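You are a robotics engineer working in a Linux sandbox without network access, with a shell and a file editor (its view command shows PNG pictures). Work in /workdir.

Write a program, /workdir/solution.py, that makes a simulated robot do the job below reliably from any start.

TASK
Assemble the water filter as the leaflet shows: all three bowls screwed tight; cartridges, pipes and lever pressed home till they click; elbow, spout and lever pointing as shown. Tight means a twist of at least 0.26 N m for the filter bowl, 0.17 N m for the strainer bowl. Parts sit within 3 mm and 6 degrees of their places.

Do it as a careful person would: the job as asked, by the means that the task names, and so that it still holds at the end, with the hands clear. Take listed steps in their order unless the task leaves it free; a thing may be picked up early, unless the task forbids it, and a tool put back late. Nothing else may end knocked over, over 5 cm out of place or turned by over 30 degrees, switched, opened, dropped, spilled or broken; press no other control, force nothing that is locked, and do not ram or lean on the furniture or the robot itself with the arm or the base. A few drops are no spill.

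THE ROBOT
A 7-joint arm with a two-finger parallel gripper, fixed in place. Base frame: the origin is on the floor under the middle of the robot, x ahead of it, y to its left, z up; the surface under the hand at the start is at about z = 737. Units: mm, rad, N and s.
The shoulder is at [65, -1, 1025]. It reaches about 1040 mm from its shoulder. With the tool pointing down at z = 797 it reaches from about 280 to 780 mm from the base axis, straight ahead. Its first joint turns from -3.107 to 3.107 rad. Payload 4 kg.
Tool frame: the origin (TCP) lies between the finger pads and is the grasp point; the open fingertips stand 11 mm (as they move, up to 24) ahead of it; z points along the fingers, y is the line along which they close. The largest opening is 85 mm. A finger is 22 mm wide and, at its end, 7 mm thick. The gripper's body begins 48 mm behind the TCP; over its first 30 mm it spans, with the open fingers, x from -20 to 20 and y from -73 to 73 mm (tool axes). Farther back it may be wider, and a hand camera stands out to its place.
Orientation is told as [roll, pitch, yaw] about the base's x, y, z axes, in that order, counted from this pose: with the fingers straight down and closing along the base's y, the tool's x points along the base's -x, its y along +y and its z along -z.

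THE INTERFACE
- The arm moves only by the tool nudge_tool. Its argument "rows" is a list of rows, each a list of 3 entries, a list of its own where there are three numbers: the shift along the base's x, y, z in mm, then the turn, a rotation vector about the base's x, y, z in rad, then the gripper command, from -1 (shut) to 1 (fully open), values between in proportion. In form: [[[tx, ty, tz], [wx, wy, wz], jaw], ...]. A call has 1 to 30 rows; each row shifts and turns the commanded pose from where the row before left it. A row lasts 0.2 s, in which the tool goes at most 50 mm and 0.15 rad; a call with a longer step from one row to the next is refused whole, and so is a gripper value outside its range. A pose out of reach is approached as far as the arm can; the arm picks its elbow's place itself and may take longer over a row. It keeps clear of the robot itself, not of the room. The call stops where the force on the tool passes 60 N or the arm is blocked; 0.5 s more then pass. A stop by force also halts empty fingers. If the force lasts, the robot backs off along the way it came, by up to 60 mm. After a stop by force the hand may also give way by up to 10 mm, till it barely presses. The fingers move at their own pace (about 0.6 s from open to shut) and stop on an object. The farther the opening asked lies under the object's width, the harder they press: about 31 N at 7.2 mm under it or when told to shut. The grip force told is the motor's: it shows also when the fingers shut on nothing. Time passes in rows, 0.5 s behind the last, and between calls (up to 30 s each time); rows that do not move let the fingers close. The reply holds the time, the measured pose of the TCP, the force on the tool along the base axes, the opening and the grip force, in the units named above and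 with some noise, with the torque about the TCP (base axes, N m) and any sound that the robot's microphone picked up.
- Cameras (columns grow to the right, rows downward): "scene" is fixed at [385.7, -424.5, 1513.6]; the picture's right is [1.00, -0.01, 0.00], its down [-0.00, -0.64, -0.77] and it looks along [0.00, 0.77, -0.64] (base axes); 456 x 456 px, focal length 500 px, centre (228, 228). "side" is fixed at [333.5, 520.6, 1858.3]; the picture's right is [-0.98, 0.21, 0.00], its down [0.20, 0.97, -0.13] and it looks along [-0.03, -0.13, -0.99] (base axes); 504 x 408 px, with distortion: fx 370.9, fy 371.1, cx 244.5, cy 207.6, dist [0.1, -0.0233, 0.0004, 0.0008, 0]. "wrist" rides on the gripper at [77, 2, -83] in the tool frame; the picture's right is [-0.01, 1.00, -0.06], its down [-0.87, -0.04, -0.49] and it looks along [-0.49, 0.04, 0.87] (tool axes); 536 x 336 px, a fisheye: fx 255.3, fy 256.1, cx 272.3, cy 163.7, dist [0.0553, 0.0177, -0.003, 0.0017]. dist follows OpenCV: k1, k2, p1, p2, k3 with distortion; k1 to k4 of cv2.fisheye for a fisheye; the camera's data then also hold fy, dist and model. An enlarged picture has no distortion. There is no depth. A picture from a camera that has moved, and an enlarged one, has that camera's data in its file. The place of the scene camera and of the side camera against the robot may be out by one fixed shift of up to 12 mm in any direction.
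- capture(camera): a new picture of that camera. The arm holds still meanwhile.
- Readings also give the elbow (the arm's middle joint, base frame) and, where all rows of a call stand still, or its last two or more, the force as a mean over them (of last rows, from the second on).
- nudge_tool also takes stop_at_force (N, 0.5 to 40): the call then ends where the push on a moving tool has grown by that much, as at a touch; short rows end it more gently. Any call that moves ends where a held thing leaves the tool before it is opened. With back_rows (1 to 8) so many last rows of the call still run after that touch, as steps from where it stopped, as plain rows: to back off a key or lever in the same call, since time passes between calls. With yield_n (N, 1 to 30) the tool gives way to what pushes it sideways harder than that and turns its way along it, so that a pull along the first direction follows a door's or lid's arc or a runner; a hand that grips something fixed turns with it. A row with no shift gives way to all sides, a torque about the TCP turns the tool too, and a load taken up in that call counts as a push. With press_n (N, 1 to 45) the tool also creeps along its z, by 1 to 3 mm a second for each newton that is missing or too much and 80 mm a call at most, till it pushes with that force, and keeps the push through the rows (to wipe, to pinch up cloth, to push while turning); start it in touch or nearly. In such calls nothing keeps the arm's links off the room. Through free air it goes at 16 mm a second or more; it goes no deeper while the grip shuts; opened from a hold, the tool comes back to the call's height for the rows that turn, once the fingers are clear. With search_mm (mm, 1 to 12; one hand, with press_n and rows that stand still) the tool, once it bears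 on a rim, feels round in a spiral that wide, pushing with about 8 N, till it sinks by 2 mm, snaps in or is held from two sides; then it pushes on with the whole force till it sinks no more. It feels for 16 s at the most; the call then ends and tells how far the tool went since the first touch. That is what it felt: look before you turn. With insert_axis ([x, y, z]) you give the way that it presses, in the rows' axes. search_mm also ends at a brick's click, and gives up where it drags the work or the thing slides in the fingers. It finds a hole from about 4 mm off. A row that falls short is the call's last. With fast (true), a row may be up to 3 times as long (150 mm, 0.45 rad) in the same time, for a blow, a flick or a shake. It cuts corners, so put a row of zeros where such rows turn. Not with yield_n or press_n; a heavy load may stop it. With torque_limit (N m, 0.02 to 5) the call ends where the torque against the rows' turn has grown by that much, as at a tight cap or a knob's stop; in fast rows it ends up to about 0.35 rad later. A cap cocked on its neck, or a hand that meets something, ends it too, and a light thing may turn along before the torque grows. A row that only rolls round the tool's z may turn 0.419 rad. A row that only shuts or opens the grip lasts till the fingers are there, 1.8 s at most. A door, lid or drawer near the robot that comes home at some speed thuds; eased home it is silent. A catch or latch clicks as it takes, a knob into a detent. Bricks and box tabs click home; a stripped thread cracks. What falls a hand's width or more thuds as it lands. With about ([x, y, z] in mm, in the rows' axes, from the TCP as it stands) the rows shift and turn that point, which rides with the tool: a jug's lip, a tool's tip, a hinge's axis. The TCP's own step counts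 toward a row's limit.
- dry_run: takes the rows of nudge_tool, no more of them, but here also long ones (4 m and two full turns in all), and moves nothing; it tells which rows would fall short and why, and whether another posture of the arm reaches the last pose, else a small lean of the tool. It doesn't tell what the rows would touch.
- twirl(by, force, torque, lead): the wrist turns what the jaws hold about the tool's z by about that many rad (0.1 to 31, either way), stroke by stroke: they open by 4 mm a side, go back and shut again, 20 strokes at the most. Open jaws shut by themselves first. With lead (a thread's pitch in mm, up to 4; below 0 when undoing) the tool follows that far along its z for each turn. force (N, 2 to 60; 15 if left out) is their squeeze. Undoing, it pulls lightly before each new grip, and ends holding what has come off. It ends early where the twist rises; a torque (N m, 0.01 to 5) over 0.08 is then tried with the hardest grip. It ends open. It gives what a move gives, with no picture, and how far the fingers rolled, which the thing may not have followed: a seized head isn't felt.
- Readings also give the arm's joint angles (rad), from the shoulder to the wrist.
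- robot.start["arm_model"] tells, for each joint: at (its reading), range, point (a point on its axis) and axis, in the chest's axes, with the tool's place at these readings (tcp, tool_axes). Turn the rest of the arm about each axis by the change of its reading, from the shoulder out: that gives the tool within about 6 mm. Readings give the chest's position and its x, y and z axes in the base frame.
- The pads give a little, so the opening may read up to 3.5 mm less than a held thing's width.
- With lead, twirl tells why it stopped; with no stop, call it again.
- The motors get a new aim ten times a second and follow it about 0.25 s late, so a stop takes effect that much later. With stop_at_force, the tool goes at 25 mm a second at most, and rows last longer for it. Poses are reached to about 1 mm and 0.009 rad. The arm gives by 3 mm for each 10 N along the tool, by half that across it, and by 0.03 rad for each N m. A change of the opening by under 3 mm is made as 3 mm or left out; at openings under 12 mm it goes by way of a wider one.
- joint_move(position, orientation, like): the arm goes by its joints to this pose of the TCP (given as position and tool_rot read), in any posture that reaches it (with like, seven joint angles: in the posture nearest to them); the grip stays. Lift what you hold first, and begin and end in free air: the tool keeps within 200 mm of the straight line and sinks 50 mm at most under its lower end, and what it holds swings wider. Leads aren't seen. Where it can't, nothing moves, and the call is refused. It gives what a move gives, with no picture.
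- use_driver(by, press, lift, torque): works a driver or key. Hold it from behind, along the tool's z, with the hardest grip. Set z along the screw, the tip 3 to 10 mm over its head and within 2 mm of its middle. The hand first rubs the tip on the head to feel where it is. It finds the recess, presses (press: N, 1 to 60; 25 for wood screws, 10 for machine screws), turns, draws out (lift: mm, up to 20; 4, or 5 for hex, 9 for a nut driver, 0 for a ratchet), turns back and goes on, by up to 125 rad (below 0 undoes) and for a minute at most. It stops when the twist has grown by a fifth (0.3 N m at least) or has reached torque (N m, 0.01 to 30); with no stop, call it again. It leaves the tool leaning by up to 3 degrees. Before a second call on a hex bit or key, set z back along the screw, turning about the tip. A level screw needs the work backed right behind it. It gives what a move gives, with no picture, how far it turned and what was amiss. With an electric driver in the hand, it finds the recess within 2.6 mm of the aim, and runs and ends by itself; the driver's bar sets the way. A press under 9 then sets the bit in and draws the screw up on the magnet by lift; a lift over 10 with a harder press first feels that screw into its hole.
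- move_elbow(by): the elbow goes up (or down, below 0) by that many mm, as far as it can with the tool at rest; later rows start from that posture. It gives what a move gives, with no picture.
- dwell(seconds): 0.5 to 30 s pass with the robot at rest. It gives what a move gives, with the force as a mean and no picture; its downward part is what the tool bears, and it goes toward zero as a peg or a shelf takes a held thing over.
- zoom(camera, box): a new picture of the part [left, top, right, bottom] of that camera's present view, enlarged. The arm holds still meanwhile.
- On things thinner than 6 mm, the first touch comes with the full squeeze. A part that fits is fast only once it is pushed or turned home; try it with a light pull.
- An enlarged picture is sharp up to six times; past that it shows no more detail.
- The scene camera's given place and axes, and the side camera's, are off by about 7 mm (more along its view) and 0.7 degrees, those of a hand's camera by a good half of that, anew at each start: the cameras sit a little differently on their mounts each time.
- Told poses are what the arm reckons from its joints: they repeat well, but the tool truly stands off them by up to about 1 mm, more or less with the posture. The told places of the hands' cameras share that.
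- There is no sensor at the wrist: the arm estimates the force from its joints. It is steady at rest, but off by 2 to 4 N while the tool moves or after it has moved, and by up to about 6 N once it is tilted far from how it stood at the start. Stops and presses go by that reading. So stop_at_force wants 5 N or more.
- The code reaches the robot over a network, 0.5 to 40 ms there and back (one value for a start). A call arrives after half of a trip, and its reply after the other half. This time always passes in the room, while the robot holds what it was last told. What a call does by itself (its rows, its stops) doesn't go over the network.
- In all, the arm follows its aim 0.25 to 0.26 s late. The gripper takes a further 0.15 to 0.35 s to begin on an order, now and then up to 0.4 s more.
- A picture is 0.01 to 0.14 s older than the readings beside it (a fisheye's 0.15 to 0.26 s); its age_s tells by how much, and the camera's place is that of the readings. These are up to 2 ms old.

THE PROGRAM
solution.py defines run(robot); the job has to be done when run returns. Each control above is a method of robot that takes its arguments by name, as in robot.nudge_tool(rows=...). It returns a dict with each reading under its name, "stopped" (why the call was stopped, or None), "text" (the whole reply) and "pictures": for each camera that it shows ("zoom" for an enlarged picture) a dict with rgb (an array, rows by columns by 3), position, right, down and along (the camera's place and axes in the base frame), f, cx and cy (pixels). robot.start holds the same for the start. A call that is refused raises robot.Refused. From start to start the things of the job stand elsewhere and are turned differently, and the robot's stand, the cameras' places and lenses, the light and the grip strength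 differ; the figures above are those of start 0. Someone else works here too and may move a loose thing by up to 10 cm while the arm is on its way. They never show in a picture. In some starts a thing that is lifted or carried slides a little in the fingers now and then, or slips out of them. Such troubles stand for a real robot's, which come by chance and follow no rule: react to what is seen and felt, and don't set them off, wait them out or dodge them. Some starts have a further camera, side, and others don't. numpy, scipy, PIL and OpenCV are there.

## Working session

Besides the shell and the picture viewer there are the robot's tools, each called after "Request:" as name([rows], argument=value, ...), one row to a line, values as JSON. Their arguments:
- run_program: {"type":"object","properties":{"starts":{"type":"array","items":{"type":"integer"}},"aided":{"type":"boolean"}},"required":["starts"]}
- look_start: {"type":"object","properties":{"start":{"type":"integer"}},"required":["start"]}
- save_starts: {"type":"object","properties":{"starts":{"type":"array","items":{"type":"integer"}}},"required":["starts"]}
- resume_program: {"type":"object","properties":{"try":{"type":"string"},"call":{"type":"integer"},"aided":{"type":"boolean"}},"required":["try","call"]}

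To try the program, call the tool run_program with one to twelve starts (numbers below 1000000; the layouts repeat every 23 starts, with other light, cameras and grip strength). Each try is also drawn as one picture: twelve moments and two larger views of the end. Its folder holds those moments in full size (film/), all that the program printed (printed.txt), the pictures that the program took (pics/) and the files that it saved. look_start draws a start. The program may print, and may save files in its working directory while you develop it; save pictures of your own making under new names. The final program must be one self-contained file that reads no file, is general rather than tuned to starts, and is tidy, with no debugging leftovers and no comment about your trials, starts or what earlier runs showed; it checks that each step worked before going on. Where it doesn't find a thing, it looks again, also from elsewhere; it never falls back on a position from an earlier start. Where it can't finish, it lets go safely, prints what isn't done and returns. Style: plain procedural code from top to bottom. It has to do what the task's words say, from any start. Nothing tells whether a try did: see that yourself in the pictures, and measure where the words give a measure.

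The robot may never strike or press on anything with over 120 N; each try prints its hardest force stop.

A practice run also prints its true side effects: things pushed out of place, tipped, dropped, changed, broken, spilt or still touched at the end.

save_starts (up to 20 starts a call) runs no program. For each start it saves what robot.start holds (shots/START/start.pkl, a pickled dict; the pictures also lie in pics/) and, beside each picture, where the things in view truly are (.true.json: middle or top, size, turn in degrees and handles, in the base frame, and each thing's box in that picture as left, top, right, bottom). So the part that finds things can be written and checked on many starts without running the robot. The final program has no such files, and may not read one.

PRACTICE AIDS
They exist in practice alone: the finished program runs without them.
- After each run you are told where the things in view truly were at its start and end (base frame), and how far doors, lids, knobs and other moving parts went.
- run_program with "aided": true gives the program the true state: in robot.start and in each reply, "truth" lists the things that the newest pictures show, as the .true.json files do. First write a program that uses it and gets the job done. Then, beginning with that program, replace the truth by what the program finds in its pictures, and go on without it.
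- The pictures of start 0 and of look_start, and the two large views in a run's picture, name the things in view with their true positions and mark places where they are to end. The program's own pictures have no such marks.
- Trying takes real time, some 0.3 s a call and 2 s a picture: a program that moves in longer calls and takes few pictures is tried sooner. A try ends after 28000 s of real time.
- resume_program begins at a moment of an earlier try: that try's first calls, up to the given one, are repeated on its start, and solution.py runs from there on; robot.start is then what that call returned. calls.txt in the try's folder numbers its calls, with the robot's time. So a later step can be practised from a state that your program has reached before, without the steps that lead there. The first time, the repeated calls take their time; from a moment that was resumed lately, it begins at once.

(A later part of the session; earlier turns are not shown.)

```bash
cd /workdir && cat src/90_steps.py
```

```text
# ---------------------------------------------------------------- the leaflet's steps

def step(kind, place, how, mouth, rest_at, home=DECK, over=None, yaws=(), top=None, pitch=None, twist=None):
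    """A part's seat. Its foot meets the seat at the height `mouth`, may be let go at `rest_at` and ends at `home`;
    before that it has to pass `over` what stands there. `top` is where the part may be pushed from above."""
    return Record(kind=kind, place=place[:2], how=how, mouth=mouth, rest_at=rest_at, home=home, over=over or mouth,
                  yaws=yaws, top=top, pitch=pitch, twist=twist)


STEPS = [
    step("seal ring", NECKS[0], "lay", 48.8, 39, top=(0, 0, 4)),
    step("seal ring", NECKS[1], "lay", 48.8, 39, top=(0, 0, 4)),
    step("white cartridge", NECKS[0], "click", 48.8, 44, top=(0, 0, 95)),
    step("black cartridge", NECKS[1], "click", 48.8, 44, top=(0, 0, 95)),
    step("filter bowl", NECKS[0], "screw", 48.8, 43.5, 37.8, over=128, pitch=3.0, twist=0.26),
    step("filter bowl", NECKS[1], "screw", 48.8, 43.5, 37.8, over=128, pitch=3.0, twist=0.26),
    step("strainer gauze", STRAINER_NECK, "stand", 44.7, 33.5),
    step("strainer bowl", STRAINER_NECK, "screw", 44.7, 38.5, 32.7, over=77, pitch=2.5, twist=0.17),
    step("link pipe", COLLETS[1:3].mean(0), "click", 53, 37, yaws=(0, np.pi), top=(0, 0, 62)),
    step("inlet elbow", COLLETS[0], "click", 53, 37, yaws=(np.pi,), top=(0, 0, 56)),
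    step("tap lever", VALVE, "click", 50.5, 43, 39, yaws=(-np.pi / 2,), top=(0, 0, 21)),
    step("curved spout", COLLETS[3], "click", 53, 37, yaws=(0,), top=(30, 0, 156)),
]
DOWN = [0, 0, -1]


def seat_pose(job, seat, height, yaw=0.0):
    return job.manifold @ pose(np.array([*seat.place, height]) * job.scale, turn(Z * yaw))


def bumps(job, part, poses):
    """For each pose of a part on the manifold: infinite where it would touch another part, else zero."""
    return np.where(gaps_of(job, part.kind.balls, np.array(poses), ("manifold", part.name)) < 2, np.inf, 0.0)


def seat_goals(job, part, seat):
    """The poses in which a part may be put on its seat, and what each costs: one that points can be turned later."""
    if len(seat.yaws) != 1:
        return [seat_pose(job, seat, seat.rest_at, yaw) for yaw in seat.yaws or np.arange(24) * np.pi / 12], 0.0
    off = np.arange(-11, 13) * np.pi / 12
    goals = [seat_pose(job, seat, seat.rest_at, yaw) for yaw in seat.yaws[0] + off]
    return goals, np.where(off == 0, 0.0, 0.6 + 0.15 * np.abs(off) + bumps(job, part, goals))


def foot_height(job, where):
    return (where[2, 3] - job.level) / job.scale


def yaw_of(job, where):
    return bearing((inverse(job.manifold) @ where)[:3, 0])


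def yaw_missing(job, seat, where):
    """The turn that would make a part point as the leaflet shows."""
    return min((wrap(yaw - yaw_of(job, where)) for yaw in seat.yaws), key=abs, default=0.0)


def press(job, depth):
    """Pushes down on what should go that deep, harder and harder up to 50 N. True if it clicks.

    The arm gives upward and outward under the push, so its aim goes on well past the part's home and leans inward.
    """
    set_jaws(job, 0.0)
    start, before, inward, unloaded = job.aim, job.clicks, -unit(job.tool[:3, 3] * [1, 1, 0]), job.force[2]
    ends = max(depth, 0) + np.array([15, 25, 35, 45])
    for first, last in zip([0, *ends], ends):
        way = [shifted(start, inward * 0.22 * max(far - depth + 2, 0) - Z * far) for far in np.arange(first, last, 1.25)]
        if not follow(job, way, braced=True, stop_at_force=float(np.clip(50 + unloaded - job.force[2], 5, 40))):
            break
        if job.clicks > before or start[2, 3] - job.tool[2, 3] > depth + 9:
            break
    glide(job, shifted(job.tool, 0.5 * Z))
    return job.clicks > before


def line_up(job, seat):
    """Holds the part over its seat, with both freshly measured. Gives the yaw to lower it at, or None."""
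    for attempt in range(2):
        goal = hover(job, *seat_goals(job, job.held, seat), (seat.over - seat.rest_at) * job.scale + 24)
        if goal is None:
            return None
        yaw, middle = yaw_of(job, goal), on_manifold(job, [seat.place[0] * 0.7, 0, 45])
        if track_manifold(job, [snap(job, goal[:3, 3], 120)] + second_view(job, middle, 130)):
            return yaw
        if attempt == 0 and not refind_manifold(job):
            return None
    return yaw


def ease_over(job, seat, yaw):
    """Works a ring, which the grip makes oval, over the neck's rim: first the side by one finger, then the other."""
    way = [shifted(seat_pose(job, seat, seat.mouth + height, yaw), job.tool[:3, 1] * aside) @ inverse(job.within)
           for aside, height in ((1.5, 1), (1.5, -2), (-1.5, -2), (-1.5, -4.5), (0, -4.5))]
    follow(job, np.repeat(way, 3, 0))


def put_on_seat(job, seat):
    """Sets the held part on its seat. False if it won't go.

    Where it bears on the rim, the hand feels for the way in; the later attempts also begin a little to each side.
    """
    entered = seat.mouth - 0.4 * (seat.mouth - seat.rest_at)
    for attempt in range(5):
        yaw = line_up(job, seat)
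        if yaw is None:
            return False
        aside = heading(2.1 * attempt) * (1.3 if attempt > 1 else 0.0)
        high, near, close, goal = (shifted(seat_pose(job, seat, height, yaw), aside)
                                   for height in (seat.over + 8, seat.mouth + 10, seat.mouth + 3, seat.rest_at))
        free = lead_to(job, high, stop_at_force=9)
        if free and seat.over > seat.mouth:
            free = lead_to(job, near, stop_at_force=9) and see_in_hand(job)
        if free and lead_to(job, close, stop_at_force=9):
            if seat.how == "lay":
                ease_over(job, seat, yaw)
            smooth = lead_to(job, goal, 1.0, stop_at_force=7)
            if foot_height(job, held_pose(job)) > entered and seat.how != "lay" and (attempt or seat.how == "screw"):
                stand_still(job, 2, press_n=8, insert_axis=DOWN, search_mm=3)
            if foot_height(job, held_pose(job)) < entered and seat.yaws and not smooth:
                glide(job, shifted(job.tool, Z * min(goal[2, 3] - held_pose(job)[2, 3], 0)), 1.0, stop_at_force=14)
                see_in_hand(job)
            if foot_height(job, held_pose(job)) < entered and np.linalg.norm((held_pose(job) - goal)[:2, 3]) < 6:
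                return True
        glide(job, shifted(job.tool, Z * (seat.over + 15 - foot_height(job, held_pose(job))) * job.scale), 10)
    return False


def pick_up(job, part, goals, extra):
    """Finds a loose part and lifts it, in a grip that suits one of some poses. Gives the move begun, or None."""
    if not locate(job, part):
        part.tries += 1
        return None
    moves = plan_moves(job, part, goals, extra)
    if not moves and goals and part.tries:
        make_room(job, part)
    moves = [move for move in moves[:8] if move.cost < moves[0].cost + 2]
    move = moves[2 * part.tries % len(moves)] if moves else None
    if move is None or not grasp(job, part, move.start, move.grip):
        part.tries += 1
        part.blanks.append(part.last)
        return None
    low = job.tool
    lifted = glide(job, shifted(job.aim, way_out(low) * 60), 10, stop_at_force=12)
    if (not lifted or "ring" in part.name) and not see_in_hand(job):
        give_up_for_lost(job)
    elif not lifted:
        glide(job, low, stop_at_force=9)
        let_go(job)
    part.tries, part.blanks = (0, []) if job.held else (part.tries + 1, part.blanks)
    return move if job.held else None


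def make_room(job, part):
    """Lays aside the loose part that is nearest to one that can't be gripped."""
    others = [other for other in job.parts.values() if other.pose is not None and other is not part
              and not (other.seated or other.racked or other.name == "pipe rack")]
    for other in sorted(others, key=lambda other: np.linalg.norm(other.last - part.last)):
        move = np.linalg.norm(other.last - part.last) < 170 and pick_up(job, other, [], 0.0)
        if move:
            lay_down(job, move.goal)
            return


def bring(job, part, seat):
    """Takes a loose part to its seat, or a stage nearer to it. A push fit that is held true is pressed home at once."""
    move = pick_up(job, part, *seat_goals(job, part, seat))
    clicks = job.clicks
    if move and move.final and put_on_seat(job, seat):
        where = held_pose(job)
        if seat.how == "click" and held_true(move.grip) and abs(yaw_missing(job, seat, where)) < 0.04:
            press(job, (foot_height(job, where) - seat.home) * job.scale)
            part.tries += 1
        let_go(job)
        part.seated, part.fast = True, seat.how == "click" and job.clicks > clicks
    elif job.held:
        lay_down(job, None if move.final else move.goal)


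def held_true(grip):
    """Whether a grip takes a part by its flanks, over its foot, so that it neither swivels nor tips under a push."""
    return abs(grip.hold[1, 1]) > 0.8 and abs(grip.point[0]) < 12


def examine(job, part, seat):
    """Measures how a part sits on its seat. False if it isn't seen there."""
    for _ in range(2):
        views = close_views(job, part) + second_view(job, part.last, part.kind.size + 40)
        if track_manifold(job, [snap(job, part.pose[:3, 3], 150)]) or not refind_manifold(job):
            break
    height = np.clip(foot_height(job, part.pose), seat.home, seat.mouth)
    where = seat_pose(job, seat, height, yaw_of(job, part.pose))
    poses = [where @ pose(axes=turn(Z * 0.08 * k)) for k in sorted(range(-5, 6), key=abs)] if seat.yaws else [where]
    if seat.how in ("lay", "stand"):
        poses += [spun @ pose(axes=turn(Y * lean)) for spun in spins(where, 16) for lean in (0.17, 0.34)]
    shifts = (lattice((0, 1), (0, 1), (seat.home, seat.mouth + 3, 1.5)) - Z * height) * job.scale
    where, share = fit_among(views, part.kind, poses, shifts, (1, 1, 3, 0.03, 0.03, 0.1), screens_for(job, part.name),
                             pose(where[:3, 3]))
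    if share > SEEN:
        set_pose(job, part, where)
    return share > SEEN


def sits_right(job, part, seat):
    """Whether a part is seen in its place. The height counts for less where it shows badly or a click vouches for it."""
    off = (part.pose - seat_pose(job, seat, seat.home))[:3, 3] * [1, 1, 0.5 if seat.how in ("lay", "click") else 1]
    upright = angle_between(part.pose[:3, 2], Z) < 0.08
    return np.linalg.norm(off) < 2.6 and upright and abs(yaw_missing(job, seat, part.pose)) < 0.1


def plan_turn(job, part, seat):
    """A grip of a part on its seat, and the poses by which it turns toward where it should point; or None."""
    grips, plans = grips_of(job, part), []
    start, missing = yaw_of(job, part.pose), yaw_missing(job, seat, part.pose)
    for angle in (missing, missing - np.sign(missing) * 2 * np.pi):
        turns = np.linspace(0, angle, int(abs(angle) / 0.12) + 2)
        way = [part.pose] + [seat_pose(job, seat, seat.rest_at, start + yaw) for yaw in turns]
        if bumps(job, part, way[2:]).any():
            continue
        costs = np.maximum.accumulate(grip_costs(job, part, grips, way))[2:] + abs(angle) / 6
        costs += 2 * np.add.outer(np.abs(angle - turns[1:]) + (turns[1:] != angle), [not held_true(grip) for grip in grips])
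        end, grip = np.unravel_index(costs.argmin(), costs.shape)
        plans.append(Record(cost=costs.min(), grip=grips[grip], way=np.array(way[1:end + 3])))
    return min((plan for plan in plans if np.isfinite(plan.cost)), key=lambda plan: plan.cost, default=None)


def point_and_press(job, part, seat):
    """Turns a part that stands loose on its seat, and presses it home once it points as it should. True if it clicks."""
    plan, clicked = plan_turn(job, part, seat), False
    if plan is None or not grasp(job, part, part.pose, plan.grip):
        return False
    follow(job, plan.way @ inverse(job.within), torque_limit=0.6)
    for _ in range(3):
        if job.reply["stopped"] or not see_in_hand(job):
            break
        missing = yaw_missing(job, seat, held_pose(job))
        if not 0.025 < abs(missing) < 0.2:
            if abs(missing) < 0.2 and held_true(plan.grip):
                clicked = press(job, (foot_height(job, held_pose(job)) - seat.home) * job.scale)
            break
        glide(job, turned_about(job.aim, plan.way[-1, :3, 3], Z * missing), torque_limit=0.6)
    let_go(job)
    part.seated = True
    return clicked


def push_from_above(job, part, seat):
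    """Pushes a part home with the fingertips: shut for a push fit, astride the neck for a ring. True if it clicks."""
    top, opening = carry(part.pose, np.multiply(seat.top, job.scale)), 0.0
    if seat.how == "lay":
        top, opening = seat_pose(job, seat, seat.mouth + 8)[:3, 3], 44.4 * job.scale + 3
    tools = np.array(spins(pose(top + Z * (fingertip(opening) + 3), FINGERS_DOWN), 24))
    costs = pose_costs(job, part, tools, opening) + 20 * np.abs(tools[:, :3, 0] @ part.pose[:3, 2])
    tool, clicked = tools[costs.argmin()], False
    set_jaws(job, opening)
    if np.isinf(costs.min()) or not travel(job, shifted(tool, 30 * Z)):
        return False
    if glide(job, tool, 10, stop_at_force=9):
        if seat.how == "lay":
            glide(job, shifted(tool, Z * ((seat.home - seat.mouth - 3) * job.scale - 3)), 1.0, stop_at_force=14)
            set_jaws(job, opening + 16)
        else:
            clicked = press(job, (foot_height(job, part.pose) - seat.home) * job.scale + 3)
    rise(job)
    return clicked


def clear_sweep(job, part, place, width):
    """With the fingers down round a part: the pose where the longest clear roll begins, and how long that is."""
    tools = np.array(spins(pose(place, FINGERS_DOWN), 120))
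    clear = np.isfinite(pose_costs(job, part, tools, width, -3.5)) & (np.abs(joints_for(job.arm, tools)[0][:, 6]) < 2.7)
    runs = [np.argmin(np.roll(clear, -k)) for k in range(len(tools))]
    return tools[np.argmax(runs)], (max(runs) - 1) * 2 * np.pi / len(tools)


def screw_tight(job, part, seat):
    """Screws a bowl down stroke by stroke: briskly while it runs free, then slowly till it resists.

    As the reading wavers, it has to stand well over the twist asked three or four times in a row; or, where the pads
    slip at less, to balk at the very start of three strokes running.
    """
    width, lead = 2 * part.kind.radius - 1, seat.pitch / (2 * np.pi)
    top = seat_pose(job, seat, foot_height(job, part.pose))[:3, 3] + Z * part.kind.height
    start, sweep = clear_sweep(job, part, top + Z * (fingertip(width) - 20), width)
    free = (foot_height(job, part.pose) - seat.home - 1.5) * job.scale / lead
    set_jaws(job, width + 10)
    if sweep < 0.5 or not travel(job, shifted(start, 45 * Z)):
        return False

    def roll(first, last, pace, **options):
        """Rolls down the thread or back; gives how far into the stroke the hand then is."""
        angles = np.linspace(first, last, int(abs(last - first) / pace) + 2)[1:]
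        for some in np.array_split(angles, len(angles) // 28 + 1):
            if not follow(job, [start @ pose(Z * max(a, first) * lead, turn(Z * a)) for a in some], braced=True, **options):
                break
        return some.mean() + wrap(bearing((inverse(start) @ job.tool)[:3, 0]) - some.mean())

    tight, balks, ready = False, 0, glide(job, start, 12, stop_at_force=9)
    while ready and not tight:
        set_jaws(job, width - 3)
        angle, stops = roll(0.0, min(free, sweep), 0.145, torque_limit=seat.twist + 0.3) if free > 0.1 else 0.0, []
        if angle < sweep - 0.1:
            set_jaws(job, 0.0)
        while angle < sweep - 0.1 and not tight and len(stops) < 5:
            angle = roll(angle, sweep - 0.05, 0.04, torque_limit=seat.twist + 0.1)
            stops.append(angle)
            proof = 0
            while "torque" in str(job.reply["stopped"]) and not tight:
                before, angle = angle, roll(angle, min(angle + 0.2, sweep + 0.03), 0.008, torque_limit=seat.twist + 0.25)
                proof += 1.5 if angle - before < 0.05 else 1
                tight = proof >= 4 and "torque" in str(job.reply["stopped"])
        balks = balks + 1 if stops and stops[0] < 0.25 else 0
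        tight = tight or balks == 3
        set_jaws(job, width + 10)
        free -= max(angle, 0.5)
        if not tight:
            ready = free > -20 and roll(angle, 0.0, 0.145, torque_limit=1.0) < 0.1
            start = start @ pose(Z * angle * lead)
    rise(job)
    return tight


def fasten(job, part, seat):
    """Does what a part that is on its seat still needs. True if it clicked or came tight."""
    if seat.how == "screw":
        return screw_tight(job, part, seat)
    part.tries += 1
    if seat.yaws and (part.tries % 2 or abs(yaw_missing(job, seat, part.pose)) > 0.06):
        return point_and_press(job, part, seat)
    if seat.how == "click" or seat.how == "lay" and part.tries < 3:
        return push_from_above(job, part, seat)
    part.seated, part.tries = False, 0
    return False


def check_seat(job, part, seat):
    """Looks whether a part that was left on its seat, or lost over it, is there."""
    if part.pose is None:
        set_pose(job, part, seat_pose(job, seat, seat.rest_at, *seat.yaws[:1]))
    part.seated = True
    if not (examine(job, part, seat) or examine(job, part, seat)):
        part.seated, part.strayed = False, True
        set_pose(job, part, None)


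def do_step(job, seat):
    """Carries out one step of the leaflet, with fresh tries till it is seen to have worked. False if it never is."""
    parts = [part for part in job.parts.values() if seat.kind in part.name and not part.seated]
    for _ in range(14):
        part = min(parts, key=lambda part: (not part.seated, part.tries, not part.strayed))
        if part.pose is None and part.tries > 1:
            break
        if part.seated:
            part.fast = fasten(job, part, seat) or part.fast
        else:
            bring(job, part, seat)
        lost = part.pose is None and part.last is not None
        if part.seated or lost and np.linalg.norm((part.last - seat_pose(job, seat, 0)[:3, 3])[:2]) < 25:
            check_seat(job, part, seat)
        if part.seated and sits_right(job, part, seat) and (part.fast or seat.how in ("lay", "stand")):
            return True
    return False


def stand_clear(job):
    """Puts down what is held and takes the open hand up and away from the work."""
    if job.held:
        lay_down(job)
    glide(job, shifted(job.aim, Z * max(job.level + 260 - job.tool[2, 3], 1)), stop_at_force=12)
    set_jaws(job, FULL_OPENING)


def run(robot):
    left = list(STEPS)
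    try:
        for _ in range(2):
            job = begin(robot)
            views = learn_room(job)
            if views:
                take_stock(job, views)
                while left and do_step(job, left[0]):
                    left.pop(0)
                break
    except robot.Refused as refusal:
        print("The robot refused a call:", refusal)
    stand_clear(job)
    print("Not done: " + ", ".join(seat.kind for seat in left) if left else "The water filter is assembled.")
```

```bash
cd /workdir && cat dev/harness.py | head -120; cat dev/story.py; cat lg.sh
```

```text
# ---- development harness
import pickle, time
np.set_printoptions(precision=2, suppress=True, linewidth=170)
_LOG = open('log.txt', 'w')
_N = [0, 0]; _FITS = open('fits.pkl', 'wb')
TRUTH = {}
def log(*a):
    print(*a, file=_LOG, flush=True)
_enlarge = enlarge
def enlarge(job, camera, middle, half):
    v = _enlarge(job, camera, middle, half)
    v.n = _N[0]
    d = dict(vars(v)); d['rgb'] = cv2.imencode('.png', v.rgb)[1]; d['camera'] = camera; d['truth'] = TRUTH.get('last')
    d['tag'] = '/'.join(f.name for f in traceback.extract_stack()[-5:-2])
    pickle.dump(d, open('v%04d.pkl' % _N[0], 'wb'))
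    return v
class Spy:
    def __init__(s, robot):
        s.r = robot; s.start = robot.start; s.Refused = robot.Refused
    def __getattr__(s, name):
        def call(**kw):
            t = time.time()
            try:
                r = getattr(s.r, name)(**kw)
            except s.Refused as e:
                log('   REFUSED', name, e); raise
            _N[0] += 1
            TRUTH['last'] = r.get('truth')
            o = {k: v for k, v in kw.items() if k not in ('rows', 'camera', 'box')}
            if name == 'joint_move': o = 'dq=%.2f dp=%s' % (np.abs(np.array(kw['like']) - r['joint angles']).max(), (np.array(r['position']) - kw['position']).round(1))
            if 'position' in r:
                known = ('stops so far', 'clock', 'position', 'tool_rot', 'wrist_force', 'moment', 'width', 'gripper_force', 'joint angles', 'elbow', 'chest', 'joints allow', 'mean force')
                extra = [l for l in r['text'].split('\n') if not l.startswith(known)]
                log('   #%d %s n=%d %s t=%.0f p=%s F=%s M=%s w=%s g=%s q3=%.2f q7=%.2f %s (%.1fs)' % (_N[0], name[:5], len(kw.get('rows', [])), o or '', r['clock'], r['position'], r.get('mean force', r['wrist_force']), r['moment'], r['width'], r['gripper_force'], r['joint angles'][2], r['joint angles'][6], extra or '', time.time() - t))
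            else:
                log('   #%d %s %s' % (_N[0], name, r['text'] if name != 'zoom' else ''))
            return r
        return call
import sys, base64, zlib, traceback
def _fitter(fn):
    def fit(views, kind, guess, *a, **k):
        w, q = fn(views, kind, guess, *a, **k)
        f = sys._getframe(1); who = f.f_code.co_name
        g = guess if isinstance(guess, np.ndarray) else guess[0]
        if who not in ('search', 'fit_among') and not (who == 'recheck' and q > 0.5):
            log('  fit %s%s v%s q=%.2f d=%s rot=%s' % (who, ' ' + f.f_locals['part'].name if who == 'recheck' else '', [v.n for v in views], q, (carry(w, kind.middle) - carry(g, kind.middle)).round(1), difference(g, w)[1].round(2).tolist()))
            pickle.dump((who, [v.n for v in views], guess if isinstance(guess, np.ndarray) else guess[0], w, q), _FITS); _FITS.flush()
            for v in views:
                if q < getattr(v, 'best', 0): continue
                v.best = q; im = v.rgb[..., ::-1].copy()
                for p in project(v, carry(w, outline(kind, w, v.pose[:3, 3])[0])): cv2.circle(im, tuple(int(c) for c in np.clip(p * 8, -9e4, 9e4)), 8, (0, 255, 0), -1, cv2.LINE_AA, 3)
                cv2.imwrite('f%04d.jpg' % v.n, im)
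        return w, q
    return fit
fit_pose, fit_among = _fitter(fit_pose), _fitter(fit_among)
def _traced(fn):
    def call(job, *a, **k):
        r = fn(job, *a, **k); n = fn.__name__; part = a[0] if a and hasattr(a[0], 'name') else None
        s = r if isinstance(r, (bool, np.bool_, type(None), str, float)) else 'ok'
        if n == 'plan_moves': s = [(round(float(m.cost), 1), 'tilt %.0f w %.0f' % (np.degrees(angle_between(m.grip.hold[:3, 2], -Z)), m.grip.width), m.final) for m in r[:1]]
        if n == 'examine' and part.pose is not None:
            w = inverse(job.manifold) @ part.pose; s = '%s off %s foot %.1f tilt %.1f yaw %.1f' % (r, (w[:2, 3] / job.scale - a[1].place).round(1), w[2, 3] / job.scale, np.degrees(angle_between(w[:3, 2], Z)), np.degrees(bearing(w[:3, 0])))
        if n == 'clear_sweep': s = '%.2f' % r[1]
        if n == 'put_on_seat' and job.held: s = '%s foot %s' % (r, ((inverse(job.manifold) @ held_pose(job))[:3, 3] / job.scale - [*a[0].place, 0]).round(1))
        if not (n in _QUIET and s is not None and s): log('>', n, part.name if part else '', s, '@%d' % _N[0])
        return r
    return call
_QUIET = ('travel', 'look_at', 'hover', 'inspect', 'reach_for', 'locate', 'grasp', 'see_in_hand', 'track_manifold', 'find_manifold', 'measure_manifold')
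for _n in _QUIET + ('plan_moves', 'examine', 'put_on_seat', 'lay_down', 'refind_manifold', 'give_up_for_lost', 'screw_tight', 'point_and_press', 'push_from_above', 'make_room', 'press', 'clear_sweep'):
    if _n in globals(): globals()[_n] = _traced(globals()[_n])
def checkpoint(job, name):
    d = {k: v for k, v in vars(job).items() if k not in ('robot', 'reply')}
    d['lenses'] = {k: dict(c, rgb=np.zeros(c['rgb'].shape, 'u1')) for k, c in d['lenses'].items()}
    open('c_%s.pkl' % name, 'wb').write(pickle.dumps((_N[0], d))); log('== checkpoint', name, _N[0], 'real %.0f' % (time.time() - _T0))
_T0 = time.time()
def resumed(robot):
    n, d = pickle.loads(zlib.decompress(base64.b64decode(STATE)))
    job = Record(**d); job.robot = Spy(robot); _N[0] = n
    job.kinds = kit_shapes(job.scale)
    for p in job.parts.values(): p.kind = job.kinds[p.name.rstrip(' 12')]
    rest(job)
    return job
def peek(job, name, near=None):
    if TRUTH.get('last') is None: return
    job.robot.capture(camera='scene')
    for t in TRUTH['last'] or []:
        if t['name'] in name and (near is None or np.linalg.norm(near - t['centre']) < 50): log('  TRUE', t['name'], (carry(inverse(job.manifold), t['centre']) / job.scale).round(1), 'foot %.1f' % ((t['foot_top_z'][0] - job.level) / job.scale), 'tilt', t['tilt'], 'yaw %.0f' % (t['yaw'] - np.degrees(bearing(job.manifold[:3, 0]))))
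import re,sys,glob
# one line a step
for d in sum((sorted(glob.glob(f'/workdir/runs/{a}*')) for a in sys.argv[1:]),[]):
    print('==',d.split('/')[-1]); out=[]
    for l in open(d+'/log.txt').read().split('\n'):
        l=re.sub(' +',' ',l.strip()).replace(', ',',').replace('[ ','[').replace('. ',' ').replace('.]',']')
        for pat,rep in ((r'DROP .* at (\[.*\]) from edge (\S+)',r'DROP\1e\2'),(r'OFFSET (\S)',r'o\1'),(r'TRUE .*?\[(\S+?)(\.\d)? (\S+?)(\.\d)? .*foot (\S+?)(\.\d)? tilt (\d+)',r'T(\1,\3,\5/\7)'),
            (r'fit inspect .* q=(\S+)',None),(r'> inspect .* False',r'i'),(r'> locate .* False',r'LOC!'),(r'> plan_moves .* \[\]',r'NOPLAN'),(r'> plan_moves .*\((\S+?),.*True',r'P\1'),(r'> plan_moves .*\((\S+?),.*False',r'p\1'),
            (r'> reach_for',r'reach!'),(r'> grasp',r'g!'),(r'> give_up',r'lost'),(r'> lay_down',r'lay'),(r'> put_on_seat True',r'put'),(r'> put_on_seat False foot',r'put!'),(r'> examine .* True .*foot (\S+) tilt (\d+)',r'E\1/\2'),(r'> examine .* False',r'E!'),
            (r'> push_from',r'push'),(r'> press (\S)',r'press\1'),(r'> screw_tight .* (\S)(rue|alse)',r'screw\1'),(r'> point_and',r'pp'),(r'> make_room',r'room'),(r'> refind_manifold (\S)',r'refind\1'),(r'(#\d+).*passed its limit at (\d+)',r'\1FORCE\2'),(r'(#\d+).*left the tool',r'\1left')):
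            m=re.match(pat,l)
            if m:
                if rep: out.append(m.expand(rep))
                break
        m=re.match(r'== checkpoint \S+ (\d+)',l)
        if m: at=m[1]
        m=re.match(r'STEP (\d+) .* (True|False) manifold moved (\d+)',l)
        if m:
            print(m[1],'ok' if m[2]=='True' else 'FAIL','@'+at,('MOVED'+m[3]) if int(m[3])>3 else '',' '.join(out).replace('i i','ii').replace('i i','ii')[:260]); out=[]
#!/usr/bin/env python3
# usage: lg.sh run [from-pattern [to-pattern]] : compact log
import sys,re,os
t=open(f'/workdir/runs/{sys.argv[1]}/log.txt').read()
if len(sys.argv)>2: t=t[re.search(sys.argv[2],t).start():]
if len(sys.argv)>3 and re.search(sys.argv[3],t): t=t[:re.search(sys.argv[3],t).end()]
for l in t.split('\n'):
    if re.search(r'#\d+ (zoom|dwell|joint)',l) and not re.search(r"\[['\"]",l) or 'REFUSED' in l and 'joint_move' in l: continue
    if not os.environ.get('ALL') and re.search(r'nudge n=\d+  t=',l) and not re.search(r"\[['\"]",l) and not re.search(r'n=3 .* g=([1-9])',l): continue
    l=re.sub(r" q[37]=[-0-9.]+| t=\d+| \([0-9.]+s\)|nudge |'",'',l.strip()).replace(', ',',').replace('stop_at_force','saf')
    print(re.sub(' +',' ',l)[:int(os.environ.get('W',260))])
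```

```bash
cd /workdir && W=220 ./lg.sh 021_start17 "STEP.* 3" "STEP.* 5" 2>/dev/null | head -120
```

```text
STEP 3 black cartridge True manifold moved 0.2 mm -0.1 deg
== checkpoint 4 218 real 1201
fit <genexpr> v[224,227] q=0.75 d=[-0.5 0.2 -0. ] rot=[-0.0,0.0,-0.01]
fit <genexpr> v[224,227] q=0.65 d=[ 0.7 3.1 -0.4] rot=[0.01,-0.01,-0.01]
> plan_moves filter bowl 1 [(0.7,tilt 75 w 50,True)] @227
fit reach_for v[231] q=0.86 d=[-0.2 -0.1 -0. ] rot=[0.0,-0.0,-0.0]
#232 n=5 {saf: 9} p=[213.6,670.4,766.7] F=[0.5,-0.1,0.3] M=[0.08,-0.01,0.33] w=71.6 g=0.1 
#233 n=3 p=[213.8,670.9,767.9] F=[0.75,-0.55,0.51] M=[0.08,0.09,0.27] w=50.0 g=43.8 
#234 n=6 {saf: 12} p=[214.0,671.4,828.3] F=[0.9,-1.1,-2.6] M=[0.16,0.01,0.26] w=50.0 g=44.0 
fit see_in_hand v[239,240] q=0.83 d=[-0.1 0.1 0.2] rot=[0.01,-0.0,0.0]
fit see_in_hand v[239,240] q=0.83 d=[-0.1 0.1 0.2] rot=[0.01,0.0,0.0]
fit track_manifold v[241,242] q=0.77 d=[ 0.1 -0.3 0. ] rot=[0.0,0.0,0.0]
#243 n=2 {saf: 9} p=[393.7,332.9,945.3] F=[1.2,2.8,-1.8] M=[-0.41,0.1,-0.28] w=50.0 g=43.9 
#244 n=6 {saf: 9} p=[393.1,333.0,874.0] F=[1.4,2.3,-1.0] M=[-0.17,0.09,-0.24] w=50.0 g=43.9 
fit see_in_hand v[246,247] q=0.87 d=[ 0.3 -0.3 -0.1] rot=[0.0,-0.0,0.0]
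fit see_in_hand v[246,247] q=0.87 d=[ 0.3 -0.3 -0.1] rot=[0.0,0.0,0.0]
#248 n=1 {saf: 9} p=[393.9,332.5,866.6] F=[1.3,3.0,-1.9] M=[-0.54,0.09,-0.42] w=50.0 g=43.9 
#249 n=8 {saf: 7} p=[393.7,334.0,859.1] F=[0.2,2.3,-4.1] M=[-0.57,-0.05,-0.21] w=50.0 g=43.6 
> put_on_seat True foot [-0.8 0.8 43.1] @249
fit track_manifold v[261] q=0.79 d=[-0. 0.5 -0. ] rot=[-0.0,0.0,0.0]
fit examine v[256,259,260] q=0.88 d=[ 0.2 -0.2 0.7] rot=[0.0,-0.0,-0.0]
> examine filter bowl 1 True off [0.3 0.1] foot 43.8 tilt 0.1 yaw 179.9 @261
> clear_sweep filter bowl 1 5.34 @261
#264 n=4 {saf: 9} p=[396.6,330.1,880.2] F=[0.1,-0.6,0.7] M=[0.06,0.16,0.17] w=59.9 g=0.0 
#265 n=3 p=[396.8,329.6,880.4] F=[0.62,-0.92,0.18] M=[-0.15,0.12,0.04] w=50.5 g=15.4 
#266 n=19 {torque_limit: 0.56} p=[397.5,330.0,879.0] F=[2.1,1.0,2.5] M=[0.05,0.16,0.07] w=50.5 g=16.3 
#267 n=18 {torque_limit: 0.56} p=[397.3,329.4,877.8] F=[1.3,-2.4,2.8] M=[-0.12,0.43,0.26] w=50.5 g=15.8 
#269 n=19 {torque_limit: 1.0} p=[397.7,329.6,876.4] F=[0.3,0.2,-0.3] M=[0.06,0.22,0.11] w=60.8 g=0.0 
#270 n=18 {torque_limit: 1.0} p=[397.4,329.3,876.1] F=[0.9,-0.5,0.7] M=[0.03,0.29,0.2] w=60.8 g=0.0 
#271 n=3 p=[397.2,329.7,877.1] F=[0.89,-0.17,1.0] M=[0.0,0.24,0.03] w=49.7 g=16.2 
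#272 n=24 {torque_limit: 0.56} p=[397.3,329.8,875.6] F=[0.2,-1.1,2.9] M=[-0.02,0.22,0.17] w=49.7 g=16.0 
#273 n=3 p=[397.3,329.8,875.7] F=[0.23,-1.17,3.03] M=[-0.03,0.22,0.22] w=49.7 g=50.8 
#274 n=24 {torque_limit: 0.36} p=[397.4,329.8,875.3] F=[-0.3,-1.6,3.2] M=[0.09,0.08,0.27] w=49.7 g=50.7 
#275 n=23 {torque_limit: 0.36} p=[397.3,329.5,874.9] F=[-0.4,-1.6,2.8] M=[0.23,0.15,0.18] w=49.7 g=50.7 
#277 n=19 {torque_limit: 1.0} p=[397.6,329.2,874.4] F=[0.5,-0.3,-0.1] M=[-0.03,0.05,0.34] w=60.8 g=0.1 
#278 n=18 {torque_limit: 1.0} p=[397.1,329.2,874.6] F=[0.2,0.2,-1.8] M=[0.03,-0.06,0.2] w=60.8 g=0.0 
#279 n=3 p=[397.0,329.3,874.6] F=[0.16,0.12,-1.87] M=[0.04,-0.08,0.24] w=50.5 g=15.7 
#280 n=3 p=[397.0,329.3,874.7] F=[0.24,0.05,-1.76] M=[0.04,-0.08,0.2] w=50.5 g=51.3 
#281 n=27 {torque_limit: 0.36} p=[397.0,329.6,874.2] F=[0.5,-1.6,0.5] M=[0.02,-0.02,0.23] w=50.5 g=50.8 
#282 n=27 {torque_limit: 0.36} p=[397.1,329.7,874.0] F=[-0.2,-0.5,-0.2] M=[0.19,0.14,0.0] w=50.5 g=51.1 [stopped in row 12: the torque grew by the amount asked; the commanded pose is now the measured one]
#283 n=25 {torque_limit: 0.51} p=[397.5,330.4,874.0] F=[0.3,-0.3,-0.9] M=[0.1,-0.03,0.25] w=50.5 g=50.9 [stopped in row 20: the torque grew by the amount asked; the commanded pose is now the measured one]
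#284 n=25 {torque_limit: 0.51} p=[397.1,330.0,874.0] F=[0.2,-0.7,0.1] M=[0.09,-0.02,0.67] w=50.5 g=51.0 
#285 n=22 {torque_limit: 0.36} p=[394.3,328.8,874.3] F=[-0.6,-2.7,-0.7] M=[0.12,0.0,0.36] w=50.5 g=50.7 [stopped in row 8: the torque grew by the amount asked; the commanded pose is now the measured one]
#286 n=26 {torque_limit: 0.51} p=[394.6,328.9,874.4] F=[-1.3,-2.3,-0.9] M=[-0.05,0.19,0.37] w=50.5 g=51.3 [stopped in row 3: the torque grew by the amount asked; the commanded pose is now the measured one]
#287 n=26 {torque_limit: 0.51} p=[394.4,328.8,874.3] F=[-1.3,-2.5,-1.0] M=[0.14,0.2,0.24] w=50.5 g=51.0 [stopped in row 4: the torque grew by the amount asked; the commanded pose is now the measured one]
#288 n=26 {torque_limit: 0.51} p=[394.8,329.0,874.4] F=[-1.5,-1.6,-0.7] M=[-0.15,0.03,0.22] w=50.5 g=50.8 [stopped in row 4: the torque grew by the amount asked; the commanded pose is now the measured one]
> screw_tight filter bowl 1 True @290
fit track_manifold v[298] q=0.19 d=[ 9.3 9.1 -0. ] rot=[-0.0,-0.0,-0.06]
> track_manifold False @298
fit track_manifold v[301] q=0.26 d=[9.2 6.3 0. ] rot=[0.0,-0.0,-0.06]
> track_manifold False @301
fit refind_manifold v[301] q=0.69 d=[-22.2 8.1 -0. ] rot=[0.0,0.0,0.37]
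fit track_manifold v[304] q=0.78 d=[-0.3 -1. -0. ] rot=[0.0,-0.0,0.0]
> refind_manifold True @304
fit track_manifold v[312] q=0.82 d=[ 0. 0.1 -0. ] rot=[0.0,0.0,0.0]
fit examine v[307,310,311] q=0.87 d=[ 0.1 -0.1 -5.4] rot=[0.0,-0.0,-0.0]
> examine filter bowl 1 True off [-0.1 0.1] foot 38.0 tilt 0.3 yaw 179.9 @312
STEP 4 filter bowl True manifold moved 13.0 mm -24.5 deg
== checkpoint 5 312 real 1643
fit <genexpr> v[318,321] q=0.84 d=[-0. -0.3 -0.2] rot=[0.0,-0.0,0.0]
fit <genexpr> v[318,321] q=0.69 d=[ 2.9 0.2 -0.2] rot=[0.0,-0.02,-0.0]
> plan_moves filter bowl 2 [(0.3,tilt 60 w 50,True)] @321
fit reach_for v[326] q=0.85 d=[-0.3 0.1 0. ] rot=[0.0,-0.0,0.0]
#327 n=5 {saf: 9} p=[82.8,620.7,766.6] F=[1.2,0.5,-1.2] M=[-0.19,-0.07,0.01] w=72.4 g=0.0 
#328 n=3 p=[82.6,620.8,766.7] F=[0.84,-0.02,-0.11] M=[-0.16,-0.08,0.0] w=50.8 g=43.5 
#329 n=6 {saf: 12} p=[82.3,621.7,826.8] F=[1.4,0.5,-3.2] M=[-0.11,-0.21,0.04] w=50.8 g=43.4 
fit see_in_hand v[333,334] q=0.78 d=[-0.2 -0.4 0.1] rot=[-0.0,-0.0,-0.0]
fit see_in_hand v[333,334] q=0.89 d=[-0.3 -0.1 -0.3] rot=[-0.03,-0.01,-0.0]
fit track_manifold v[335,336] q=0.76 d=[ 0.4 -0.4 -0. ] rot=[-0.0,0.0,0.0]
#337 n=2 {saf: 9} p=[420.6,253.4,894.3] F=[-1.0,-0.1,2.2] M=[-0.29,-0.07,0.02] w=50.5 g=51.7 
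#338 n=7 {saf: 9} p=[420.9,253.0,822.2] F=[-1.3,0.0,1.5] M=[-0.18,-0.17,0.21] w=50.5 g=51.4 
fit see_in_hand v[340,341] q=0.89 d=[-0.2 0.1 -0.3] rot=[-0.0,-0.0,-0.0]
fit see_in_hand v[340,341] q=0.89 d=[-0.2 0.2 -0.4] rot=[-0.0,-0.0,-0.0]
#342 n=1 {saf: 9} p=[420.7,253.0,816.4] F=[-0.8,-0.7,1.8] M=[-0.09,-0.05,-0.01] w=50.5 g=51.6 
#343 n=9 {saf: 7} p=[420.3,252.8,807.9] F=[-0.1,-1.0,1.9] M=[-0.23,-0.2,0.34] w=50.5 g=51.8 
> put_on_seat True foot [-0.4 -0.7 43.1] @343
fit track_manifold v[356] q=0.81 d=[-1.2 0.8 -0. ] rot=[-0.0,0.0,-0.0]
fit examine v[351,354,355] q=0.86 d=[ 0.3 -0. 0.4] rot=[0.0,-0.0,-0.0]
> examine filter bowl 2 True off [0.1 0.4] foot 43.6 tilt 0.1 yaw -0.1 @356
> clear_sweep filter bowl 2 5.34 @356
#359 n=4 {saf: 9} p=[418.8,256.9,880.0] F=[0.1,-1.8,1.1] M=[0.26,0.03,0.16] w=59.9 g=0.0 
#360 n=3 p=[418.8,256.7,880.1] F=[0.55,-0.87,0.94] M=[0.06,0.07,0.18] w=49.7 g=15.9 
#361 n=19 {torque_limit: 0.56} p=[419.5,256.7,878.9] F=[-0.2,0.0,-0.1] M=[0.02,0.05,0.31] w=49.7 g=15.7 
#362 n=18 {torque_limit: 0.56} p=[418.8,256.4,877.6] F=[0.7,-0.5,2.1] M=[0.17,0.23,0.03] w=49.7 g=15.9 
#364 n=19 {torque_limit: 1.0} p=[419.2,257.0,876.6] F=[0.4,0.1,-0.6] M=[0.0,0.09,0.22] w=59.9 g=0.0 
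#365 n=18 {torque_limit: 1.0} p=[419.2,256.5,876.1] F=[0.2,0.2,-1.3] M=[0.06,0.11,0.27] w=59.9 g=0.1 
#366 n=3 p=[419.1,256.7,876.2] F=[0.36,0.26,-1.23] M=[0.01,0.18,0.28] w=50.5 g=15.6 
#367 n=22 {torque_limit: 0.56} p=[418.7,256.4,875.1] F=[0.0,-1.1,2.3] M=[0.18,0.2,0.22] w=50.5 g=15.6 
#368 n=3 p=[418.7,256.4,875.2] F=[0.01,-1.09,2.53] M=[0.19,0.2,0.23] w=50.5 g=50.0 
#369 n=19 {torque_limit: 0.36} p=[418.8,256.6,874.9] F=[0.8,0.2,0.7] M=[0.13,0.16,0.16] w=50.5 g=49.4 
#370 n=19 {torque_limit: 0.36} p=[418.9,256.8,874.6] F=[0.4,-0.3,0.9] M=[-0.01,0.07,0.27] w=50.5 g=50.4 
#371 n=18 {torque_limit: 0.36} p=[419.0,256.8,874.2] F=[0.9,-1.5,0.6] M=[0.12,0.12,0.07] w=50.5 g=49.8 
#373 n=20 {torque_limit: 1.0} p=[419.2,256.4,874.3] F=[1.2,0.1,-1.5] M=[0.01,0.38,0.07] w=60.5 g=0.1 
#374 n=18 {torque_limit: 1.0} p=[418.5,256.1,874.5] F=[0.0,-1.1,-0.5] M=[0.04,0.12,0.15] w=60.5 g=0.1 
#375 n=3 p=[418.5,256.3,874.6] F=[-0.11,-1.43,-0.39] M=[0.11,0.07,0.11] w=49.7 g=15.9 
#376 n=3 p=[418.5,256.3,874.7] F=[-0.05,-1.51,-0.22] M=[0.12,0.07,0.14] w=49.7 g=51.6 
#377 n=27 {torque_limit: 0.36} p=[418.8,256.9,874.4] F=[1.1,0.4,-0.5] M=[-0.11,0.25,0.23] w=49.7 g=51.4 
#378 n=27 {torque_limit: 0.36} p=[418.5,256.8,874.2] F=[0.8,-0.9,0.8] M=[0.03,0.33,0.13] w=49.7 g=51.3 [stopped in row 15: the torque grew by the amount asked; the commanded pose is now the measured one]
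#379 n=25 {torque_limit: 0.51} p=[418.5,256.8,874.2] F=[0.7,-0.8,0.8] M=[0.02,0.33,0.15] w=49.7 g=51.3 [stopped in row 4: the torque grew by the amount asked; the commanded pose is now the measured one]
#380 n=25 {torque_limit: 0.51} p=[418.1,256.7,874.1] F=[1.1,-0.5,1.0] M=[-0.07,0.35,0.1] w=49.7 g=50.4 [stopped in row 4: the torque grew by the amount asked; the commanded pose is now the measured one]
#381 n=25 {torque_limit: 0.51} p=[418.2,256.7,874.1] F=[1.0,-0.5,1.0] M=[-0.05,0.36,0.13] w=49.7 g=51.3 [stopped in row 4: the torque grew by the amount asked; the commanded pose is now the measured one]
> screw_tight filter bowl 2 True @383
fit track_manifold v[391] q=0.85 d=[-0.7 -0.2 0. ] rot=[-0.0,0.0,-0.0]
fit examine v[386,389,390] q=0.84 d=[-0.1 -0.1 -5.9] rot=[0.0,-0.0,-0.0]
> examine filter bowl 2 True off [0. 0.1] foot 37.3 tilt 0.2 yaw -0.1 @391
STEP 5
```

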